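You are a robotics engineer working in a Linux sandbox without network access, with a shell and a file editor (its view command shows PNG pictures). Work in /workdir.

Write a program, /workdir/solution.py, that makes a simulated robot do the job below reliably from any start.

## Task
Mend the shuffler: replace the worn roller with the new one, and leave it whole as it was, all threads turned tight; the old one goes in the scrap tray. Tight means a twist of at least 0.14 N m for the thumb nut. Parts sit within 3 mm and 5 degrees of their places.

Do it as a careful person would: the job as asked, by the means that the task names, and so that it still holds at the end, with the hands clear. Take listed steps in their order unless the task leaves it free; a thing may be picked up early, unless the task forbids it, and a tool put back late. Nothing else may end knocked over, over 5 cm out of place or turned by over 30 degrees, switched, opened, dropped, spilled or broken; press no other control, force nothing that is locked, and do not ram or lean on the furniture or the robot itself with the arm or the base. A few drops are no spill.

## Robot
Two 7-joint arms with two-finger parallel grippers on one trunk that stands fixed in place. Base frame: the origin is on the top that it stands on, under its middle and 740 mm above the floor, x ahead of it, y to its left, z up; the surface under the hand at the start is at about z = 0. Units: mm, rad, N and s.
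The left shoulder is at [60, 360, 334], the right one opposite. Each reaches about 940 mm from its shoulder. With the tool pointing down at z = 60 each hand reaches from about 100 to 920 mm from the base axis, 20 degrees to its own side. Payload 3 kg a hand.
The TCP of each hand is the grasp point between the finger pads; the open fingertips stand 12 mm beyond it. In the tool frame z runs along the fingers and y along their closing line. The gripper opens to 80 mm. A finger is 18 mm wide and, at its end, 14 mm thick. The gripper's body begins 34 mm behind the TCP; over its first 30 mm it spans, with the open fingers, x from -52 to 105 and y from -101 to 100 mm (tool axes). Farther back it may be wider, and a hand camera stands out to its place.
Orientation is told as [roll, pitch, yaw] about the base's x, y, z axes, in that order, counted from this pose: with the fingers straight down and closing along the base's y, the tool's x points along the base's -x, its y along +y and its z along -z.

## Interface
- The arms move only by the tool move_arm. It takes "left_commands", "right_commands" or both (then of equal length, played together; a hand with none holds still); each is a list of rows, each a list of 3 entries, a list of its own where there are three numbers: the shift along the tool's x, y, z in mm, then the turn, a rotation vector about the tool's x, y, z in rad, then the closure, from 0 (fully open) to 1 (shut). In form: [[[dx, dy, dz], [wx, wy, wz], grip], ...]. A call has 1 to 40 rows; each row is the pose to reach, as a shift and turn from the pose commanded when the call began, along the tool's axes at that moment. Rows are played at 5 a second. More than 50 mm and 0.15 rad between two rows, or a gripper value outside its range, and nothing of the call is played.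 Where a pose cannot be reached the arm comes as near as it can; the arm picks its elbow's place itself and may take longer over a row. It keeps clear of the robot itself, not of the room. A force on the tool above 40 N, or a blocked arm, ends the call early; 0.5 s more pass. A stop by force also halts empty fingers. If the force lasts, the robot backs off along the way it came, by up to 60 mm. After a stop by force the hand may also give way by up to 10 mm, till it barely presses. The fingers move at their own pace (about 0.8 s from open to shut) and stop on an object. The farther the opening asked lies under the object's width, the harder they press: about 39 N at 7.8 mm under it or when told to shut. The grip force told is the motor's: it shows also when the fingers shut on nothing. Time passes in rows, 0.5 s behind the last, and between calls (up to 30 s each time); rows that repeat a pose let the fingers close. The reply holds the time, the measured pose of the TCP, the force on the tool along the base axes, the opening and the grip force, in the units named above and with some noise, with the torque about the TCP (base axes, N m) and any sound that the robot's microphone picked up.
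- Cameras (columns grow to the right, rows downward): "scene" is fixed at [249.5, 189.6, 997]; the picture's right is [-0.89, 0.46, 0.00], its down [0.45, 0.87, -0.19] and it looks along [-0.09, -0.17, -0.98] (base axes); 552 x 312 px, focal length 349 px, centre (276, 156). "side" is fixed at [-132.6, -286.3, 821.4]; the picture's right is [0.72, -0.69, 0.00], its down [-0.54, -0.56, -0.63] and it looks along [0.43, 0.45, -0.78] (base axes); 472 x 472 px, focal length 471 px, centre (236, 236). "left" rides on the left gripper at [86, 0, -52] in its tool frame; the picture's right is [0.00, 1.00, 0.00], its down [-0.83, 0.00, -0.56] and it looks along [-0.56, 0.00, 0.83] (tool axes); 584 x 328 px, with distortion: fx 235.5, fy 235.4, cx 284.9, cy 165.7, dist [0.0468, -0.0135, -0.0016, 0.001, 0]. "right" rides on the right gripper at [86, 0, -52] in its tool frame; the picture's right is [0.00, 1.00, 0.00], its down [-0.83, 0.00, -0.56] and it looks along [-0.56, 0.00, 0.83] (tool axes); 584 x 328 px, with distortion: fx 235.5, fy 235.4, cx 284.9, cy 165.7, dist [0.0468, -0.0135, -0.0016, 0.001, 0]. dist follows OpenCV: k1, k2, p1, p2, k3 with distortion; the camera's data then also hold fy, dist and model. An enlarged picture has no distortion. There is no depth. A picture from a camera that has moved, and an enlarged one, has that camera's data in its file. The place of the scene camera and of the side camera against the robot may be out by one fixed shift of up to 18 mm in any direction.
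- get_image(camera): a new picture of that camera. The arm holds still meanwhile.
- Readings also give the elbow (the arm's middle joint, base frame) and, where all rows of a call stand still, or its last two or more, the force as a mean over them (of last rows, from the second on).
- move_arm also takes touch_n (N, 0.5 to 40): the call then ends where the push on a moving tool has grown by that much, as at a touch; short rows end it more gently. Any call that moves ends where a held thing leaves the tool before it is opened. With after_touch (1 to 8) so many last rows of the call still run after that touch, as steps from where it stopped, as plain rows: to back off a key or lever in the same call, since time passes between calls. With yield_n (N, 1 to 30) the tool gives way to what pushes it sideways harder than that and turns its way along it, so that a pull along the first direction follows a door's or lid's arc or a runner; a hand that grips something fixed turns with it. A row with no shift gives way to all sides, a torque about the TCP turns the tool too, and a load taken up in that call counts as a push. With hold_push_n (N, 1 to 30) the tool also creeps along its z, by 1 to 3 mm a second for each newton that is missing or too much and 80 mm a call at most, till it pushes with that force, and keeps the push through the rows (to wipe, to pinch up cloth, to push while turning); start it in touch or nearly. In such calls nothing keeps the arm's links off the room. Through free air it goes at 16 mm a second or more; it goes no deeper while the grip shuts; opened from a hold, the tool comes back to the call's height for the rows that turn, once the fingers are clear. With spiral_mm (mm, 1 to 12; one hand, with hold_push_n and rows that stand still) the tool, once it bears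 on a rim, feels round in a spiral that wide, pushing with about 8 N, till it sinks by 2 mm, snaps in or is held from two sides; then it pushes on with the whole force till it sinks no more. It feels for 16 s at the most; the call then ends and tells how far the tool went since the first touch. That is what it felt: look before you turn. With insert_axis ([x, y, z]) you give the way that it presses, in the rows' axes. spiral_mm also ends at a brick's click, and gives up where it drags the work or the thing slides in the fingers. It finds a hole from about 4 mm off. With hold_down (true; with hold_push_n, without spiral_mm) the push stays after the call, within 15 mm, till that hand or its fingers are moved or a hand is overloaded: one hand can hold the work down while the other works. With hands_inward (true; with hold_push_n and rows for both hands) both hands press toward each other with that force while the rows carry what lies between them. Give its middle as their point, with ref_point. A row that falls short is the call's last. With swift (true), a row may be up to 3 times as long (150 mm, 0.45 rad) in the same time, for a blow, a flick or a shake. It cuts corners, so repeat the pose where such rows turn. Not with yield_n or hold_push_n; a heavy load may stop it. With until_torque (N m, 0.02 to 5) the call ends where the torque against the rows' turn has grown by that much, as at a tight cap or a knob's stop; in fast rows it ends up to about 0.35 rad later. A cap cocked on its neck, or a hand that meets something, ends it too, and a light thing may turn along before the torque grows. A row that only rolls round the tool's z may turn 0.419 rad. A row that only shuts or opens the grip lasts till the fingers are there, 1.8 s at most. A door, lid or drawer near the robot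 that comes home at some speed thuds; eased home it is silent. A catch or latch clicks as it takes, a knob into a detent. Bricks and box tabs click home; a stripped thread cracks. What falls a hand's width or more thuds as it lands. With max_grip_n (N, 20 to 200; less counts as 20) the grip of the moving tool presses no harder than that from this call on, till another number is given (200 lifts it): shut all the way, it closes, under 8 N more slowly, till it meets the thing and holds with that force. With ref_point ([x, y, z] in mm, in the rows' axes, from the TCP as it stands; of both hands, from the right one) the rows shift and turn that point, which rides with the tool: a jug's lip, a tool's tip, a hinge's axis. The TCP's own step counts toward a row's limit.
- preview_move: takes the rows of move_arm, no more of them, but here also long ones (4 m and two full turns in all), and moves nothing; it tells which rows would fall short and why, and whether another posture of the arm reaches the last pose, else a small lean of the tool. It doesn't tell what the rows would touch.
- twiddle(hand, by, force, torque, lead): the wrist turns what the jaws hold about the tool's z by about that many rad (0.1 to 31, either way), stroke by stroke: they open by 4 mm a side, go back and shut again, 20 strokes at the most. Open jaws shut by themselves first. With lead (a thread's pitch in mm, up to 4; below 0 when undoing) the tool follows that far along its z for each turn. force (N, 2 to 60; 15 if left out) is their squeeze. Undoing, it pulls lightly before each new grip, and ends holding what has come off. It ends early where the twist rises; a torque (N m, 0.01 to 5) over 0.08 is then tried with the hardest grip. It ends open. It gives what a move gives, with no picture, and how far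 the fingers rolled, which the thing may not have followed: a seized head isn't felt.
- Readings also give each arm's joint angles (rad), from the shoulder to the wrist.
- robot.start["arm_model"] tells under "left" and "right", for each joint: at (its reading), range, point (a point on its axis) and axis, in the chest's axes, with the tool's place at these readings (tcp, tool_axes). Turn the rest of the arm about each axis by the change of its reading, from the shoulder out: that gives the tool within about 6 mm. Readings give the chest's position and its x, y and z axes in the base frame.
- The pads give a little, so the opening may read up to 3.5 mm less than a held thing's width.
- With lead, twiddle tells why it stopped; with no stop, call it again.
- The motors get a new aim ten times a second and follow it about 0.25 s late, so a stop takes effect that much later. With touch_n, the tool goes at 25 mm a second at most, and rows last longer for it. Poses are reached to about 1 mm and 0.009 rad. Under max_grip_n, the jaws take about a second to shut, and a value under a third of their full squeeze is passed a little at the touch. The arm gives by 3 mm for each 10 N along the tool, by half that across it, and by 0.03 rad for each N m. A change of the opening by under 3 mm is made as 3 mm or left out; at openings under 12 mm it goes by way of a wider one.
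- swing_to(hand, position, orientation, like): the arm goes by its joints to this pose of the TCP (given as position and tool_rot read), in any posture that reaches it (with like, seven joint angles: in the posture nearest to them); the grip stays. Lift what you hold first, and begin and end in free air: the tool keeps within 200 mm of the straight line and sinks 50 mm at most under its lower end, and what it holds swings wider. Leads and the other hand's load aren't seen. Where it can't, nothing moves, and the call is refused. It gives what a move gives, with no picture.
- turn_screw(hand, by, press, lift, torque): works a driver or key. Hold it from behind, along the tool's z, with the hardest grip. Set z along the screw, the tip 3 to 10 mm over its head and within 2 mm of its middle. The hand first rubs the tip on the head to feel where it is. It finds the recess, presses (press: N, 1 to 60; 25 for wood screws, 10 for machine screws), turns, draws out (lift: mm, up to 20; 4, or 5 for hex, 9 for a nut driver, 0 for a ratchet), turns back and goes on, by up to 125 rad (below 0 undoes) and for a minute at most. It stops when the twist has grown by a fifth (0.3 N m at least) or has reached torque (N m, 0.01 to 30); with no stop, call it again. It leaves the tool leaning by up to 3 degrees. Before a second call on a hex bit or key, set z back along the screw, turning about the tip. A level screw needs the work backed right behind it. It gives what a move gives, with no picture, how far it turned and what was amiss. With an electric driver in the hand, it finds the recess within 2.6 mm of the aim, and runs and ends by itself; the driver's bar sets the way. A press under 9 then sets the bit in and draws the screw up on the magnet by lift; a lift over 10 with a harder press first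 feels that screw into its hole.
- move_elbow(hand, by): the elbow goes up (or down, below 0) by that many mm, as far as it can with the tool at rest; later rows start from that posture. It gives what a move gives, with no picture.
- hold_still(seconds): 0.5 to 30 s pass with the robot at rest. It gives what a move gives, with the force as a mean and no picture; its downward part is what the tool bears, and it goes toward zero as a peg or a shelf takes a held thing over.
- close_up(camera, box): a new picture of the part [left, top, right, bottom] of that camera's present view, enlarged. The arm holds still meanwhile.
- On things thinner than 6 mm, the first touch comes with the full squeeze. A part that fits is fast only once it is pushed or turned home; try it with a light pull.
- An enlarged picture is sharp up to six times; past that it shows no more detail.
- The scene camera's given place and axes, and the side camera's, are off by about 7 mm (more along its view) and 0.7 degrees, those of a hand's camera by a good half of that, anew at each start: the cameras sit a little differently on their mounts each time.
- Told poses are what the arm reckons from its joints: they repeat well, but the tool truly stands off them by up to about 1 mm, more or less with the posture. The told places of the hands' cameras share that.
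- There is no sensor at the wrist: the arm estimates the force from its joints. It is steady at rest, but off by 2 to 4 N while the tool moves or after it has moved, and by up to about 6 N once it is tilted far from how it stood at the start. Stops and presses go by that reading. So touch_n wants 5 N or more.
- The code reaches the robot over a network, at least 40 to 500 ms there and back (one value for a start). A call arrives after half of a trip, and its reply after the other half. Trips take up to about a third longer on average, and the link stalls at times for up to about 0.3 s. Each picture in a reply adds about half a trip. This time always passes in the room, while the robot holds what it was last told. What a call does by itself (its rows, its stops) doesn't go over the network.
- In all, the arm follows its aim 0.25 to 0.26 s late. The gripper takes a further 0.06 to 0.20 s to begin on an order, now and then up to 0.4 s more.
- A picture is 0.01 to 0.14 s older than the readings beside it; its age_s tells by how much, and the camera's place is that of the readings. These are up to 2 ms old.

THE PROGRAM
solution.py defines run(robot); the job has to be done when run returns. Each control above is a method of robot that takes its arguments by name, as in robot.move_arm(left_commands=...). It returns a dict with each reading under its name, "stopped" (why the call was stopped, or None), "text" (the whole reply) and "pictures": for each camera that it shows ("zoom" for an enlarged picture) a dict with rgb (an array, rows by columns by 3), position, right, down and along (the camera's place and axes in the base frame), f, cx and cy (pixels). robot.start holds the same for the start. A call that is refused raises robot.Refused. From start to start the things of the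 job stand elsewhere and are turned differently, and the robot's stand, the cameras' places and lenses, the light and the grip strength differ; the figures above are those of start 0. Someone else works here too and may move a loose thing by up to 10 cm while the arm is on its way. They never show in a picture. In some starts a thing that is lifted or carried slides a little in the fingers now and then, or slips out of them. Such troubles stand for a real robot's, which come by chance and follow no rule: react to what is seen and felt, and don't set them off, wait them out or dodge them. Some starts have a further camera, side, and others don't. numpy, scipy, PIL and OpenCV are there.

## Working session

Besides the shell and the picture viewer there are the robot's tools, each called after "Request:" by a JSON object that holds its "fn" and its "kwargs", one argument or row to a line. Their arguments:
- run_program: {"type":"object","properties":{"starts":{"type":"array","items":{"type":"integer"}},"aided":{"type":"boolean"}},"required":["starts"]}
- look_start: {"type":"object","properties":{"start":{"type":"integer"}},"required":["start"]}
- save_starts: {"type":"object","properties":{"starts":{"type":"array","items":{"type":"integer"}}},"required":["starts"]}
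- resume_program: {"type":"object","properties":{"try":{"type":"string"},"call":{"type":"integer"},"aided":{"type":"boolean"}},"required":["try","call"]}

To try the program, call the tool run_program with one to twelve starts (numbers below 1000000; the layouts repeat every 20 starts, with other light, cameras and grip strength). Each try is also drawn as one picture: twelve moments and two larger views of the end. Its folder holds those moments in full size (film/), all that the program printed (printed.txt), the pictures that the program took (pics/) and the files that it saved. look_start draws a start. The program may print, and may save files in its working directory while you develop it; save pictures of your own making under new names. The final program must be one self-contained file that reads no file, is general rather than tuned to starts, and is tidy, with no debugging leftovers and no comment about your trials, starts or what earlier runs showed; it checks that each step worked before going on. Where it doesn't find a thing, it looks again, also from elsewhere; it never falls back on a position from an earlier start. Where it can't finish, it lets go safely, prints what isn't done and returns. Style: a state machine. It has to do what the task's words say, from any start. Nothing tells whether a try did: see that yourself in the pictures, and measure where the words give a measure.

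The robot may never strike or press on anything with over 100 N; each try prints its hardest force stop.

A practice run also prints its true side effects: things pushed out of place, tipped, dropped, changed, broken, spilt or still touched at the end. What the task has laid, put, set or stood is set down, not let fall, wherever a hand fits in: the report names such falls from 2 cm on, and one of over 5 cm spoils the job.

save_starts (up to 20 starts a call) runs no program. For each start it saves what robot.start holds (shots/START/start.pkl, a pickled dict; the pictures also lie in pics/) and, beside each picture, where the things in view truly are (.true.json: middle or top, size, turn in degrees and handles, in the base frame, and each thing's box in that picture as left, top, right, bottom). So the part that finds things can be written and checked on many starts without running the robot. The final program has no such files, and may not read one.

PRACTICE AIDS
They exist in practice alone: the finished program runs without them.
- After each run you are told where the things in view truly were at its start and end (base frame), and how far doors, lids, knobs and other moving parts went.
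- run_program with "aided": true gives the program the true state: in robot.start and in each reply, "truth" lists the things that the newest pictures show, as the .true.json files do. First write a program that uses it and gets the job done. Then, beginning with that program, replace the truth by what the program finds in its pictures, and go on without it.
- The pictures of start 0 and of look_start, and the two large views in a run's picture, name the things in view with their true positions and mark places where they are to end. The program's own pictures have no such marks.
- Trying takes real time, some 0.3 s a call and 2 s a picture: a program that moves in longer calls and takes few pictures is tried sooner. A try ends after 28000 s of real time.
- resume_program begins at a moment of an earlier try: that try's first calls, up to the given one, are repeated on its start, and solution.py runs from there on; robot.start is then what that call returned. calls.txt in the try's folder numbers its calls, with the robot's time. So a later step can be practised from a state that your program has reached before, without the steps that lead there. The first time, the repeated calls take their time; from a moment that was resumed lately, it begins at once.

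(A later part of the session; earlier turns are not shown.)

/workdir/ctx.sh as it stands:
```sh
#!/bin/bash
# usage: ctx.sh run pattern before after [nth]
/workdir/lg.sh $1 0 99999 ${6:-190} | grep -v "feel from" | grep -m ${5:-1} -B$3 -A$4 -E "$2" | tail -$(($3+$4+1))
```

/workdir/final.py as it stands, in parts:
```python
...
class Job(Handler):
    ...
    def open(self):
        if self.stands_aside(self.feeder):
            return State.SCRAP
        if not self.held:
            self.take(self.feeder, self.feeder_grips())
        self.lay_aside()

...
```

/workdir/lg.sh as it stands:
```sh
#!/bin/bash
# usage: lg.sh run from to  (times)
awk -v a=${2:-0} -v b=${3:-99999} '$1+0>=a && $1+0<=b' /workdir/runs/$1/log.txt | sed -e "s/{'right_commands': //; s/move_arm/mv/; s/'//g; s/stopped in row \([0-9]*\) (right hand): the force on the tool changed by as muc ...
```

View /workdir/v/a.png

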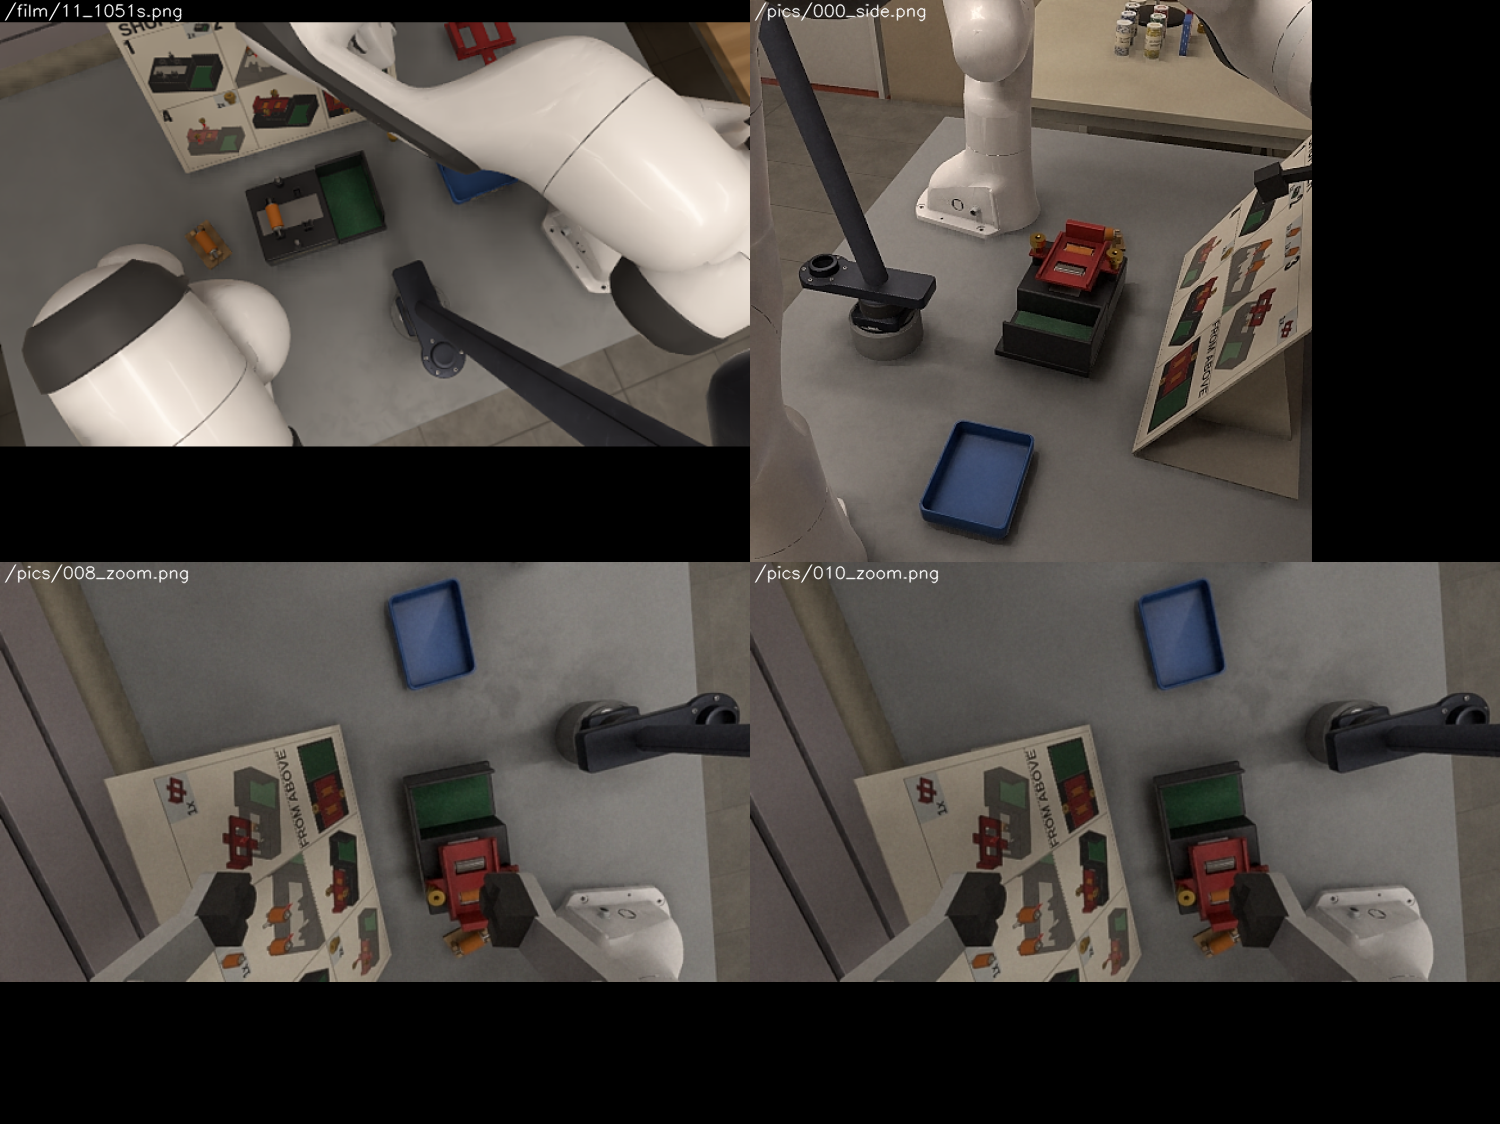

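```bash
cd /workdir; python3 - <<'E'
import cv2,numpy as np,json
def load(n):
    p=json.load(open(f'runs/019_start26/pics/{n}.json')); im=cv2.imread(f'runs/019_start26/pics/{n}.png'); return p,im
def proj(p,P):
    P=P-np.array(p['position']); d=P@np.array(p['along']); x=(P@np.array(p['right']))/d; y=(P@np.array(p['down']))/d
    if p.get('dist') is not None and len(p['dist']):
        k1,k2,p1,p2,k3=p['dist']; r=x*x+y*y; s=1+k1*r+k2*r*r; x,y=x*s+2*p1*x*y+p2*(r+2*x*x),y*s+p1*(r+2*y*y)+2*p2*x*y
    return np.where(d>0,p['cx']+p['f']*x,-1).astype('f4'),(p['cy']+p.get('fy',p['f'])*y).astype('f4')
rows=[]
for XW in (740,900,1100,1390):
    row=[]
    for n in ('000_right','008_zoom','015_zoom','000_scene'):
        p,im=load(n)
        Y,Zz=np.meshgrid(np.arange(1000,-1000,-5.5),np.arange(500,-800,-5.5))
        u,v=proj(p,np.stack([0*Y+XW,Y,Zz],-1))
        o=cv2.remap(im,u,v,cv2.INTER_LINEAR); o=(255*(o/255.)**.6).astype('u1').copy(); cv2.putText(o,f'{XW} {n}',(3,12),0,.45,(0,255,255),1); row.append(o)
    rows.append(np.hstack(row))
cv2.imwrite('v/a.png',np.vstack(rows))
E
```

```text
(no output)
```

View /workdir/v/a.png

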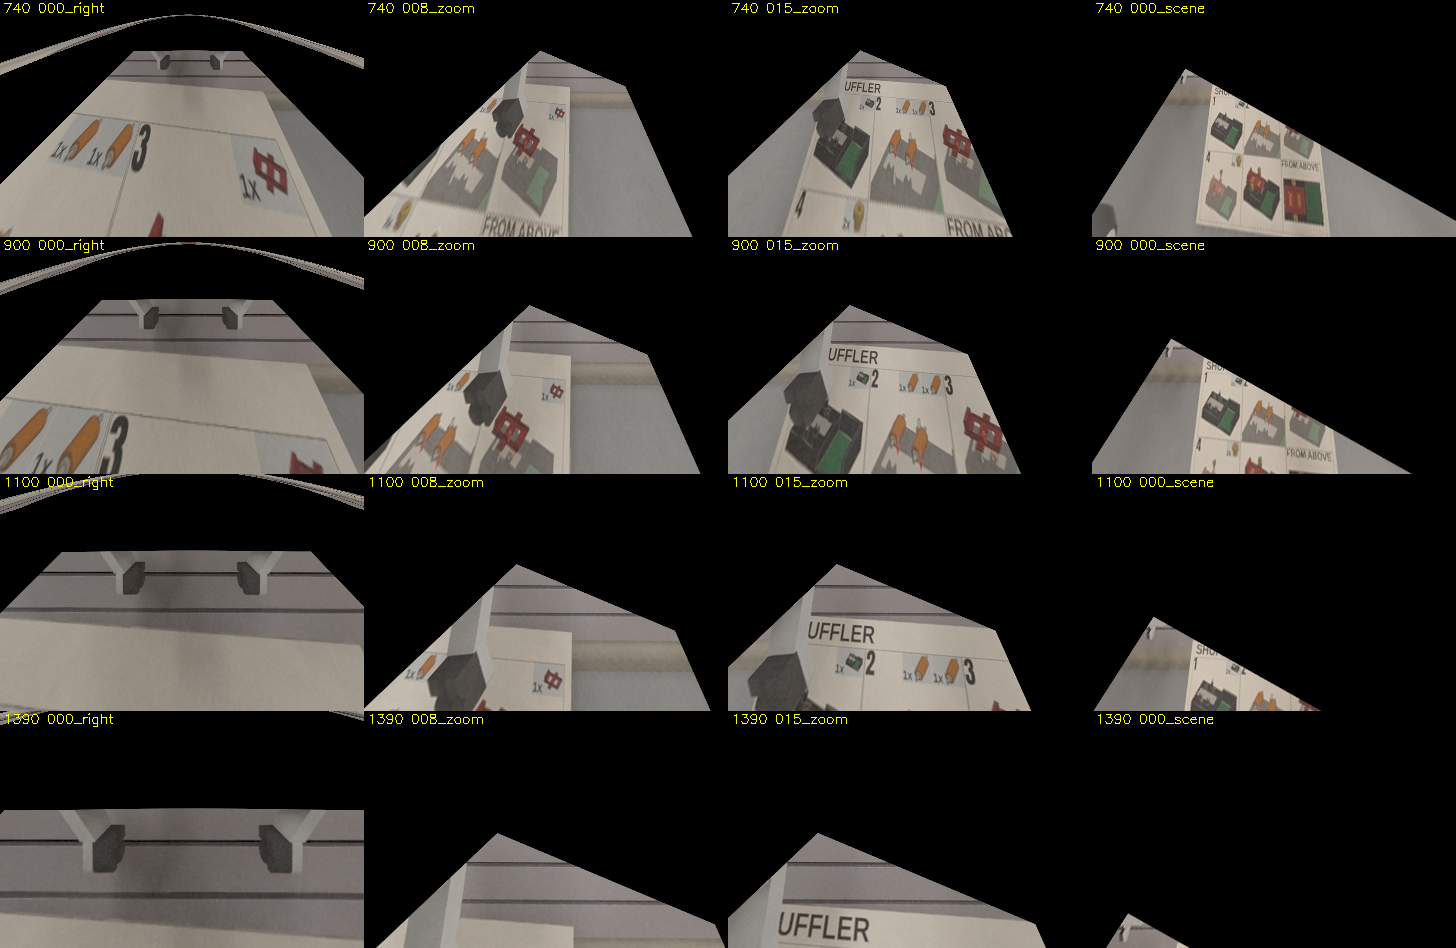

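```bash
cd /workdir; ./ctx.sh 019_start38 '!!' 22 14 1 250
```

```text
 753.0 #314 move_elbow {hand: right, by: 300} -> [249.5, 373.8, 155.5] [0.002, -0.253, 2.513] F [-1.7, -1.3, 0.2] w 33.6 0.2 el [294, -134, 356] 
 753.0 preview row 2, 3, 4, 5 (row 2: the arm would meet the other arm; short by 4.0 mm and 0.471 rad; 
 753.0 preview row 7, 8 (row 7: the arm would meet the other arm; short by 48.0 mm and 0.0 rad; 
   (53 previews)
 775.9 #369 mv 33} -> [275.3, 355.9, 91.9] [-0.002, 0.347, 0.155] F [-1.2, -1.2, -0.5] w 33.6 0.0 el [259, -101, 346] 
 777.1 fit078 new roller confirm pics 1 share 0.92 [ 193.3 417.8 18.6 0. -0. -118.3] d [ 0.03 -0.31 -0.42 0. 0. 0.1 ] 0.0s
 777.1 fit079 new roller confirm pics 2 share 0.91 [ 193.3 417.9 18.5 0. 0. -118.4] d [-0.06 -0.04 -0.52 0.01 -0. -0.06] 0.0s
 778.9 #372 mv 2} -> [275.4, 355.8, 91.9] [0.0, 0.347, 0.155] F [-1.1, -1.4, -0.4] w 37.7 0.1 el [259, -101, 346] 
 780.6 #373 move_elbow {hand: right, by: 300} -> [275.6, 355.9, 92.1] [0.0, 0.347, 0.154] F [-0.8, -1.0, -1.0] w 37.7 0.0 el [234, -90, 388] 
 780.6 preview row 2, 4 (row 2: the arm would meet the other arm; short by 26.0 mm and 0.209 rad; 
 780.6 preview row 9, 11 (row 9: the arm would meet the other arm; short by 12.0 mm and 0.0 rad; 
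   (12 previews)
 789.6 #387 mv 18} -> [215.6, 405.3, 55.5] [-0.005, 0.449, -0.496] F [-0.5, -0.4, -0.5] w 37.7 0.1 el [255, -99, 336] 
 790.9 fit080 new roller confirm pics 1 share 0.91 [ 193.2 417.5 18.3 -0. -0. -118.6] d [ 0.36 0.07 -0.7 -0. -0. -0.17] 0.0s
 790.9 fit081 new roller confirm pics 3 share 0.92 [ 193.3 417.7 18.7 0. -0. -118.4] d [-0.24 0.02 -0.32 0.03 0. 0.13] 0.1s
 792.2 #390 mv 1} -> [211.7, 408.7, 43.6] [0.007, 0.449, -0.492] F [-0.9, -1.1, -0.5] w 37.7 0.0 el [248, -93, 337] 
 794.0 #391 mv 5, touch_n: 7.0} -> [201.9, 412.1, 23.8] [-0.005, 0.449, -0.498] F [-1.5, -1.6, 0.8] w 37.7 0.1 el [232, -81, 333] 
 794.0 feel end err [-1.1 -0.38 -1.18 -0.01 -0. -0. ]
 794.0 grip [ 0. 11. 6.3 0. 25.8 90. ] 38 [0. 0. 0.]
 795.7 #392 mv 2} -> [202.2, 412.1, 23.9] [-0.005, 0.449, -0.498] F [-1.6, -1.7, 1.0] w 20.9 36.6 el [232, -81, 333] 
 798.1 #393 mv 6, touch_n: 9.0} -> [202.8, 411.8, 46.8] [-0.005, 0.449, -0.498] F [-1.4, -1.0, -1.4] w 20.9 36.9 el [246, -92, 330] 
 799.0 #394 mv 3} -> [202.6, 411.8, 46.5] [-0.005, 0.449, -0.498] F [-1.4, -1.1, -1.3] w 20.9 37.0 el [246, -92, 330] 
 799.0 !! fit_roller Retry(the arm stopped on its way: the arm fell short)
 799.0 == RECOVER
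 800.0 #395 mv 2} -> [202.6, 411.8, 46.5] [-0.005, 0.449, -0.498] F [-1.4, -1.1, -1.3] w 20.9 37.0 el [246, -92, 330] 
 801.2 truth new roller [194, 417, 42] -119/9; roller rest [194, 417, 11] -119/0
 801.2 fit082 shuffler confirm pics 1 share 0.00 [ 328. 207. 0. 0. 0. -118.1] d [0. 0. 0. 0. 0. 0.] 0.0s
 801.2 fit083 shuffler confirm pics 1 share 0.00 [ 328. 207. 0. 0. 0. -118.1] d [0. 0. 0. 0. 0. 0.] 0.0s
 801.2 fit084 shuffler confirm pics 1 share 0.00 [ 328. 207. 0. 0. 0. -118.1] d [0. 0. 0. 0. 0. 0.] 0.0s
 802.7 #398 move_elbow {hand: right, by: 300} -> [202.6, 411.8, 46.5] [-0.005, 0.449, -0.498] F [-1.4, -1.1, -1.3] w 20.9 37.2 el [246, -92, 330] 
 802.7 preview row 1 (row 1: the arm would meet the other arm; short by 15.0 mm and 0.0 rad; another posture of the arm reaches the last pose)
 802.7 preview row 1, 2 (row 1: the arm would meet the other arm; short by 15.0 mm and 0.0 rad; another posture of the arm reaches the last pose)
   (143 previews)
 802.7 == FIT_ROLLER
 851.8 #542 move_elbow {hand: right, by: 300} -> [202.6, 411.8, 46.5] [-0.005, 0.449, -0.498] F [-1.4, -1.1, -1.4] w 20.9 37.3 el [246, -92, 330] 
 851.8 preview row 1 (row 1: the arm would meet the other arm; short by 15.0 mm and 0.0 rad; another posture of the arm reaches the last pose)
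 851.8 preview row 1, 2 (row 1: the arm would meet the other arm; short by 15.0 mm and 0.0 rad; another posture of the arm reaches the last pose)
```

```bash
cd /workdir; for r in 018_start15 018_start16 018_start18 018_start3 018_start4 018_start7 019_start23 019_start24 019_start27 019_start35 019_start36; do echo "== $r"; ./lg.sh $r 0 99999 200 | grep -A400 "REACH_ROUND new roller" | grep -m1 -B6 -A9 " grip \[" | grep -E "#|grip|preview" | cut -c1-170 | tail -9; done 2>/dev/null | head -90
```

```text
== 018_start15
 112.5 #80 mv 1} -> [191.8, 285.4, 43.8] [-0.313, 0.002, 3.117] F [0.6, -0.7, 1.2] w 34.0 0.0 el [272, -151, 467] 
 114.3 #81 mv 5, touch_n: 7.0} -> [192.6, 291.0, 25.5] [-0.304, -0.005, 3.119] F [1.2, -0.7, 4.1] w 34.0 0.1 el [273, -143, 452] 
 114.3 grip [ -0. 0. 7. 0. -0. -90.] 34 [0. 0.31 0. ]
 115.7 #82 mv 2} -> [192.5, 291.2, 25.6] [-0.304, -0.003, 3.117] F [0.0, -0.4, 4.7] w 20.8 39.0 el [273, -142, 452] 
 117.8 #83 mv 6, touch_n: 9.0} -> [192.8, 290.9, 46.2] [-0.304, -0.003, 3.119] F [-0.1, -1.1, -0.4] w 20.5 38.4 el [273, -150, 465] 
 118.8 #84 mv 3} -> [192.8, 290.9, 46.0] [-0.304, -0.003, 3.119] F [-0.1, -1.0, -0.4] w 20.5 38.3 el [273, -150, 465] 
 120.0 #85 mv 2} -> [193.1, 291.1, 76.1] [-0.304, -0.003, 3.117] F [0.7, -0.8, 0.5] w 20.5 38.6 el [271, -160, 481] 
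== 018_start16
 92.3 #63 mv 2} -> [173.0, 262.0, 41.8] [0.003, -0.3, 1.971] F [-0.7, 1.4, 1.5] w 79.9 0.0 el [227, -139, 505] 
 93.7 #64 mv 4, touch_n: 7.0} -> [170.6, 267.4, 22.5] [0.0, -0.298, 1.965] F [-0.5, 0.6, 1.1] w 79.9 0.1 el [225, -127, 493] 
 93.7 grip [ 0. -0. 5. 0. -0. 180.] 80.0 [0. 0.3 0. ]
 95.8 #65 mv 2} -> [170.8, 267.4, 23.4] [-0.002, -0.298, 1.965] F [-0.5, 0.7, 0.6] w 67.0 35.2 el [224, -128, 493] 
 97.7 #66 mv 6, touch_n: 9.0} -> [171.0, 267.0, 45.3] [-0.002, -0.298, 1.965] F [-0.3, 1.6, -1.2] w 67.0 34.8 el [224, -136, 507] 
 98.9 #67 mv 3} -> [170.8, 267.5, 65.6] [0.0, -0.298, 1.965] F [-0.5, 1.1, -0.5] w 67.0 34.7 el [223, -146, 519] 
 101.3 #70 move_elbow {hand: right, by: 300} -> [170.7, 267.5, 65.4] [-0.002, -0.298, 1.965] F [-0.4, 1.7, -0.4] w 67.0 35.2 el [214, -143, 522] 
 104.9 #72 mv 14} -> [411.9, 191.1, 138.5] [-0.002, 0.004, 1.1] F [-0.3, 0.8, 0.6] w 67.0 34.5 el [229, -188, 554] 
== 018_start18
 119.3 #140 mv 1} -> [208.2, 410.1, 40.5] [-0.004, 0.602, -0.497] F [0.7, 0.9, 2.6] w 38.4 0.1 el [238, -87, 355] 
 120.7 #141 mv 4, touch_n: 7.0} -> [196.8, 415.3, 25.0] [0.004, 0.597, -0.492] F [-0.9, 2.4, 2.7] w 38.4 0.1 el [229, -81, 344] 
 120.7 grip [ 0. 4. 5.8 0. 34.4 90. ] 38 [0. 0. 0.]
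 121.9 #142 mv 2} -> [196.8, 415.3, 24.9] [0.004, 0.597, -0.492] F [-1.1, 2.1, 2.9] w 20.8 36.9 el [229, -81, 344] 
 123.7 #143 mv 6, touch_n: 9.0} -> [196.8, 415.1, 47.4] [0.004, 0.597, -0.492] F [-0.5, 0.6, 2.0] w 20.8 36.4 el [232, -84, 359] 
 126.1 #144 mv 3} -> [197.3, 415.1, 66.3] [0.004, 0.597, -0.492] F [-0.2, 0.3, 2.4] w 20.8 35.9 el [255, -98, 342] 
 128.2 #147 move_elbow {hand: right, by: 300} -> [197.4, 415.0, 67.5] [0.004, 0.597, -0.492] F [-0.3, 0.3, 2.3] w 20.8 36.2 el [255, -98, 342] 
 131.4 #149 mv 12} -> [321.9, 184.7, 139.4] [0.004, 0.576, -0.489] F [-0.8, 1.0, 1.7] w 20.8 35.9 el [350, -305, 471] 
== 018_start3
 89.5 #158 mv 1} -> [237.6, 299.7, 40.3] [-0.156, 0.597, 0.258] F [3.6, -0.7, 0.4] w 38.4 0.0 el [211, -73, 371] 
 91.0 #159 mv 5, touch_n: 7.0} -> [226.6, 293.7, 24.0] [-0.145, 0.595, 0.272] F [2.4, -1.9, 1.3] w 38.4 0.2 el [213, -74, 378] 
 91.0 grip [ 0. 12. 5.8 0. 34.4 90. ] 38 [ 0. -0.12 0. ]
 92.3 #160 mv 2} -> [226.7, 293.6, 24.0] [-0.145, 0.595, 0.27] F [3.2, -2.1, 0.1] w 20.6 45.8 el [213, -74, 378] 
 94.1 #161 mv 6, touch_n: 9.0} -> [226.7, 293.1, 46.7] [-0.145, 0.595, 0.27] F [2.5, -1.5, -1.0] w 20.6 46.5 el [214, -78, 393] 
 95.2 #162 mv 3} -> [226.6, 294.3, 65.6] [-0.145, 0.595, 0.27] F [1.5, -1.7, -1.0] w 20.6 46.0 el [212, -81, 405] 
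 96.3 preview row 13, 14, 15 (row 13: the arm would meet the other arm; short by 19.0 mm and 0.0 rad; 
 96.3 preview row 20, 21, 22 (row 20: the arm would meet the other arm; short by 18.0 mm and 0.0 rad; 
   (3 previews)
== 018_start4
 135.6 #114 mv 1} -> [204.2, 327.7, 42.9] [0.002, -0.349, -3.026] F [1.0, -0.3, -0.4] w 41.8 0.1 el [292, -130, 337] 
 137.2 #115 mv 4, touch_n: 7.0} -> [199.1, 326.9, 25.0] [0.002, -0.349, -3.035] F [0.5, -1.5, -0.8] w 41.8 0.1 el [289, -127, 337] 
 137.2 grip [ 0. -2.4 6.6 -0. -20.1 90. ] 42 [ 0. 0. -0.33]
 138.9 #116 mv 2} -> [198.8, 326.8, 25.0] [0.001, -0.347, -3.035] F [0.3, -1.5, -0.9] w 20.7 46.0 el [289, -128, 336] 
 141.0 #117 mv 6, touch_n: 9.0} -> [198.7, 326.5, 46.6] [0.002, -0.349, -3.035] F [0.7, -1.8, -1.3] w 20.7 45.6 el [292, -130, 348] 
 142.4 #118 mv 3} -> [198.6, 326.8, 67.0] [0.002, -0.349, -3.035] F [0.8, -1.1, -1.4] w 20.7 46.3 el [293, -132, 360] 
 145.6 #121 move_elbow {hand: right, by: 300} -> [198.4, 326.8, 67.0] [0.0, -0.349, -3.035] F [0.5, -1.7, -0.6] w 20.7 46.2 el [288, -129, 374] 
 152.8 #123 mv 26} -> [274.0, 206.7, 141.6] [0.0, -0.351, 0.571] F [0.8, -0.3, -2.2] w 20.7 45.6 el [282, -240, 541] 
 155.9 #124 mv 11} -> [300.0, 164.7, 140.2] [-0.002, -0.356, -0.388] F [1.5, 0.0, -0.3] w 20.7 46.2 el [148, -186, 595] 
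== 018_start7
 92.7 #60 mv 2} -> [107.0, 205.1, 43.6] [0.0, 0.002, 1.789] F [-0.9, 1.1, 2.0] w 80.0 0.1 el [150, -132, 551] 
 94.5 #61 mv 5, touch_n: 7.0} -> [106.2, 204.8, 23.2] [0.0, 0.002, 1.781] F [-0.7, 1.3, 1.4] w 80.0 0.0 el [151, -122, 538] 
 94.5 grip [ 0. -0. 5. 0. -0. 180.] 80.0 [0. 0. 0.]
 96.4 #62 mv 2} -> [106.1, 204.6, 23.0] [0.0, 0.002, 1.781] F [-0.4, 1.2, 1.5] w 66.8 47.3 el [151, -122, 538] 
 98.4 #63 mv 6, touch_n: 9.0} -> [106.9, 204.8, 44.6] [0.0, 0.002, 1.781] F [-1.9, 1.0, -0.6] w 66.8 47.9 el [150, -133, 551] 
 99.7 #64 mv 3} -> [105.6, 204.1, 65.3] [0.0, 0.002, 1.781] F [-1.1, 1.0, 1.2] w 66.8 47.5 el [147, -144, 563] 
 104.3 #68 mv 10} -> [284.8, 124.9, 137.0] [-0.003, -0.024, 1.956] F [0.0, 1.2, 1.1] w 66.8 47.6 el [172, -234, 614] 
== 019_start23
 682.4 #274 mv 1} -> [219.1, 293.9, 42.9] [0.122, -0.197, -2.806] F [0.4, 1.1, -0.1] w 37.6 0.1 el [297, -136, 343] 
 684.0 #275 mv 5, touch_n: 7.0} -> [216.4, 289.1, 23.0] [0.121, -0.196, -2.815] F [0.2, 0.9, 0.9] w 37.6 0.0 el [296, -134, 344] 
 684.0 grip [ -0. 1. 4.9 0. -11.5 -90. ] 38 [ 0. -0.12 0. ]
 685.2 #276 mv 2} -> [216.3, 289.3, 22.7] [0.119, -0.196, -2.814] F [-0.3, 1.5, 2.0] w 20.7 39.2 el [296, -134, 344] 
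 687.0 #277 mv 6, touch_n: 9.0} -> [216.3, 288.7, 44.1] [0.12, -0.195, -2.815] F [-0.1, 0.4, -2.0] w 20.7 39.2 el [298, -137, 357] 
 688.2 #278 mv 3} -> [216.1, 289.6, 64.7] [0.12, -0.195, -2.815] F [0.2, 1.0, -0.1] w 20.7 38.6 el [298, -138, 368] 
 690.5 #281 move_elbow {hand: right, by: 300} -> [216.1, 289.6, 64.6] [0.12, -0.195, -2.815] F [0.3, 1.1, -0.1] w 20.7 39.2 el [298, -138, 368] 
 694.6 #283 mv 14} -> [244.3, 106.8, 108.3] [0.005, -0.208, 2.234] F [-1.4, 1.2, -0.2] w 20.7 39.4 el [379, -377, 397] 
== 019_start24
 728.1 #306 mv 1} -> [208.6, 328.1, 42.8] [0.004, -0.204, -3.039] F [-0.2, -0.2, -0.4] w 41.4 0.1 el [293, -131, 348] 
 729.6 #307 mv 4, touch_n: 7.0} -> [205.5, 327.6, 23.2] [0.0, -0.196, -3.03] F [1.3, -0.9, -0.9] w 41.4 0.1 el [290, -128, 339] 
 729.6 grip [ -0. -9. 4.9 0. -11.5 90. ] 42 [ 0. 0. -0.33]
 731.2 #308 mv 2} -> [205.0, 327.8, 23.5] [-0.007, -0.197, -3.028] F [1.2, -0.4, -1.7] w 20.5 41.5 el [291, -130, 340] 
 733.1 #309 mv 6, touch_n: 9.0} -> [205.7, 327.4, 45.3] [-0.007, -0.197, -3.028] F [0.8, -0.8, -2.0] w 20.5 41.4 el [293, -132, 352] 
 734.2 #310 mv 3} -> [204.5, 327.9, 60.7] [-0.007, -0.197, -3.028] F [0.7, -0.8, -2.3] w 20.5 41.9 el [295, -134, 357] 
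 736.8 #313 move_elbow {hand: right, by: 300} -> [204.6, 328.2, 60.9] [-0.009, -0.197, -3.028] F [0.4, 0.0, -2.0] w 20.5 41.4 el [281, -126, 390] 
 744.0 #315 mv 29} -> [268.5, 208.4, 136.4] [-0.01, -0.201, 0.564] F [1.1, 0.9, -2.1] w 20.5 41.4 el [290, -235, 528] 
 746.9 #316 mv 11} -> [291.7, 166.9, 108.1] [0.003, -0.201, -0.389] F [-0.8, 0.1, -0.7] w 20.5 41.6 el [198, -193, 578] 
== 019_start27
== 019_start35
 820.3 #313 mv 1} -> [198.8, 294.2, 43.1] [0.0, -0.199, 3.119] F [0.1, -1.4, -2.5] w 37.6 0.0 el [226, -115, 473] 
 822.1 #314 mv 5, touch_n: 7.0} -> [193.0, 293.5, 22.7] [0.0, -0.2, 3.117] F [-0.1, -2.3, -0.7] w 37.6 0.1 el [226, -109, 462] 
 822.1 grip [ -0. -1. 4.9 0. -11.5 90. ] 38 [0. 0. 0.]
 823.8 #315 mv 2} -> [193.4, 293.5, 22.7] [0.0, -0.2, 3.117] F [-0.3, -2.3, -0.7] w 20.5 48.4 el [226, -110, 461] 
 825.8 #316 mv 6, touch_n: 9.0} -> [193.5, 294.3, 44.3] [0.0, -0.2, 3.117] F [-0.1, -0.9, -2.9] w 20.5 47.5 el [225, -115, 475] 
 827.2 #317 mv 3} -> [193.1, 292.2, 64.7] [0.0, -0.2, 3.117] F [-1.5, -2.0, -0.8] w 20.5 47.5 el [224, -121, 486] 
 830.2 #320 move_elbow {hand: right, by: 300} -> [193.2, 292.4, 64.8] [0.0, -0.2, 3.117] F [-1.4, -1.9, -0.7] w 20.5 48.1 el [224, -121, 486] 
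 836.6 #322 mv 26} -> [309.9, 103.7, 125.3] [0.003, -0.208, 0.478] F [-2.2, -0.4, -0.8] w 20.5 47.7 el [119, -212, 619] 
 838.2 #323 mv 4} -> [315.5, 93.7, 107.1] [0.0, -0.21, 0.321] F [-0.7, -0.4, -1.1] w 20.5 47.8 el [120, -201, 613] 
== 019_start36
 703.6 #240 mv 1} -> [174.2, 262.4, 41.9] [-0.001, -0.295, 1.97] F [-0.1, -0.9, 0.6] w 79.9 0.1 el [114, -106, 532] 
 705.0 #241 mv 4, touch_n: 7.0} -> [170.9, 268.6, 25.4] [-0.003, -0.307, 1.981] F [-1.0, 1.7, 0.7] w 79.9 0.0 el [118, -97, 519] 
 705.0 grip [ 0. -0. 5. 0. -0. 180.] 80.0 [0. 0.3 0. ]
 706.7 #242 mv 2} -> [170.7, 268.8, 25.3] [-0.001, -0.307, 1.981] F [-0.6, 2.0, 0.6] w 67.0 43.8 el [118, -97, 519] 
 708.5 #243 mv 6, touch_n: 9.0} -> [170.0, 268.5, 47.4] [-0.003, -0.307, 1.981] F [-1.2, 0.4, -1.4] w 67.0 43.6 el [115, -106, 534] 
```

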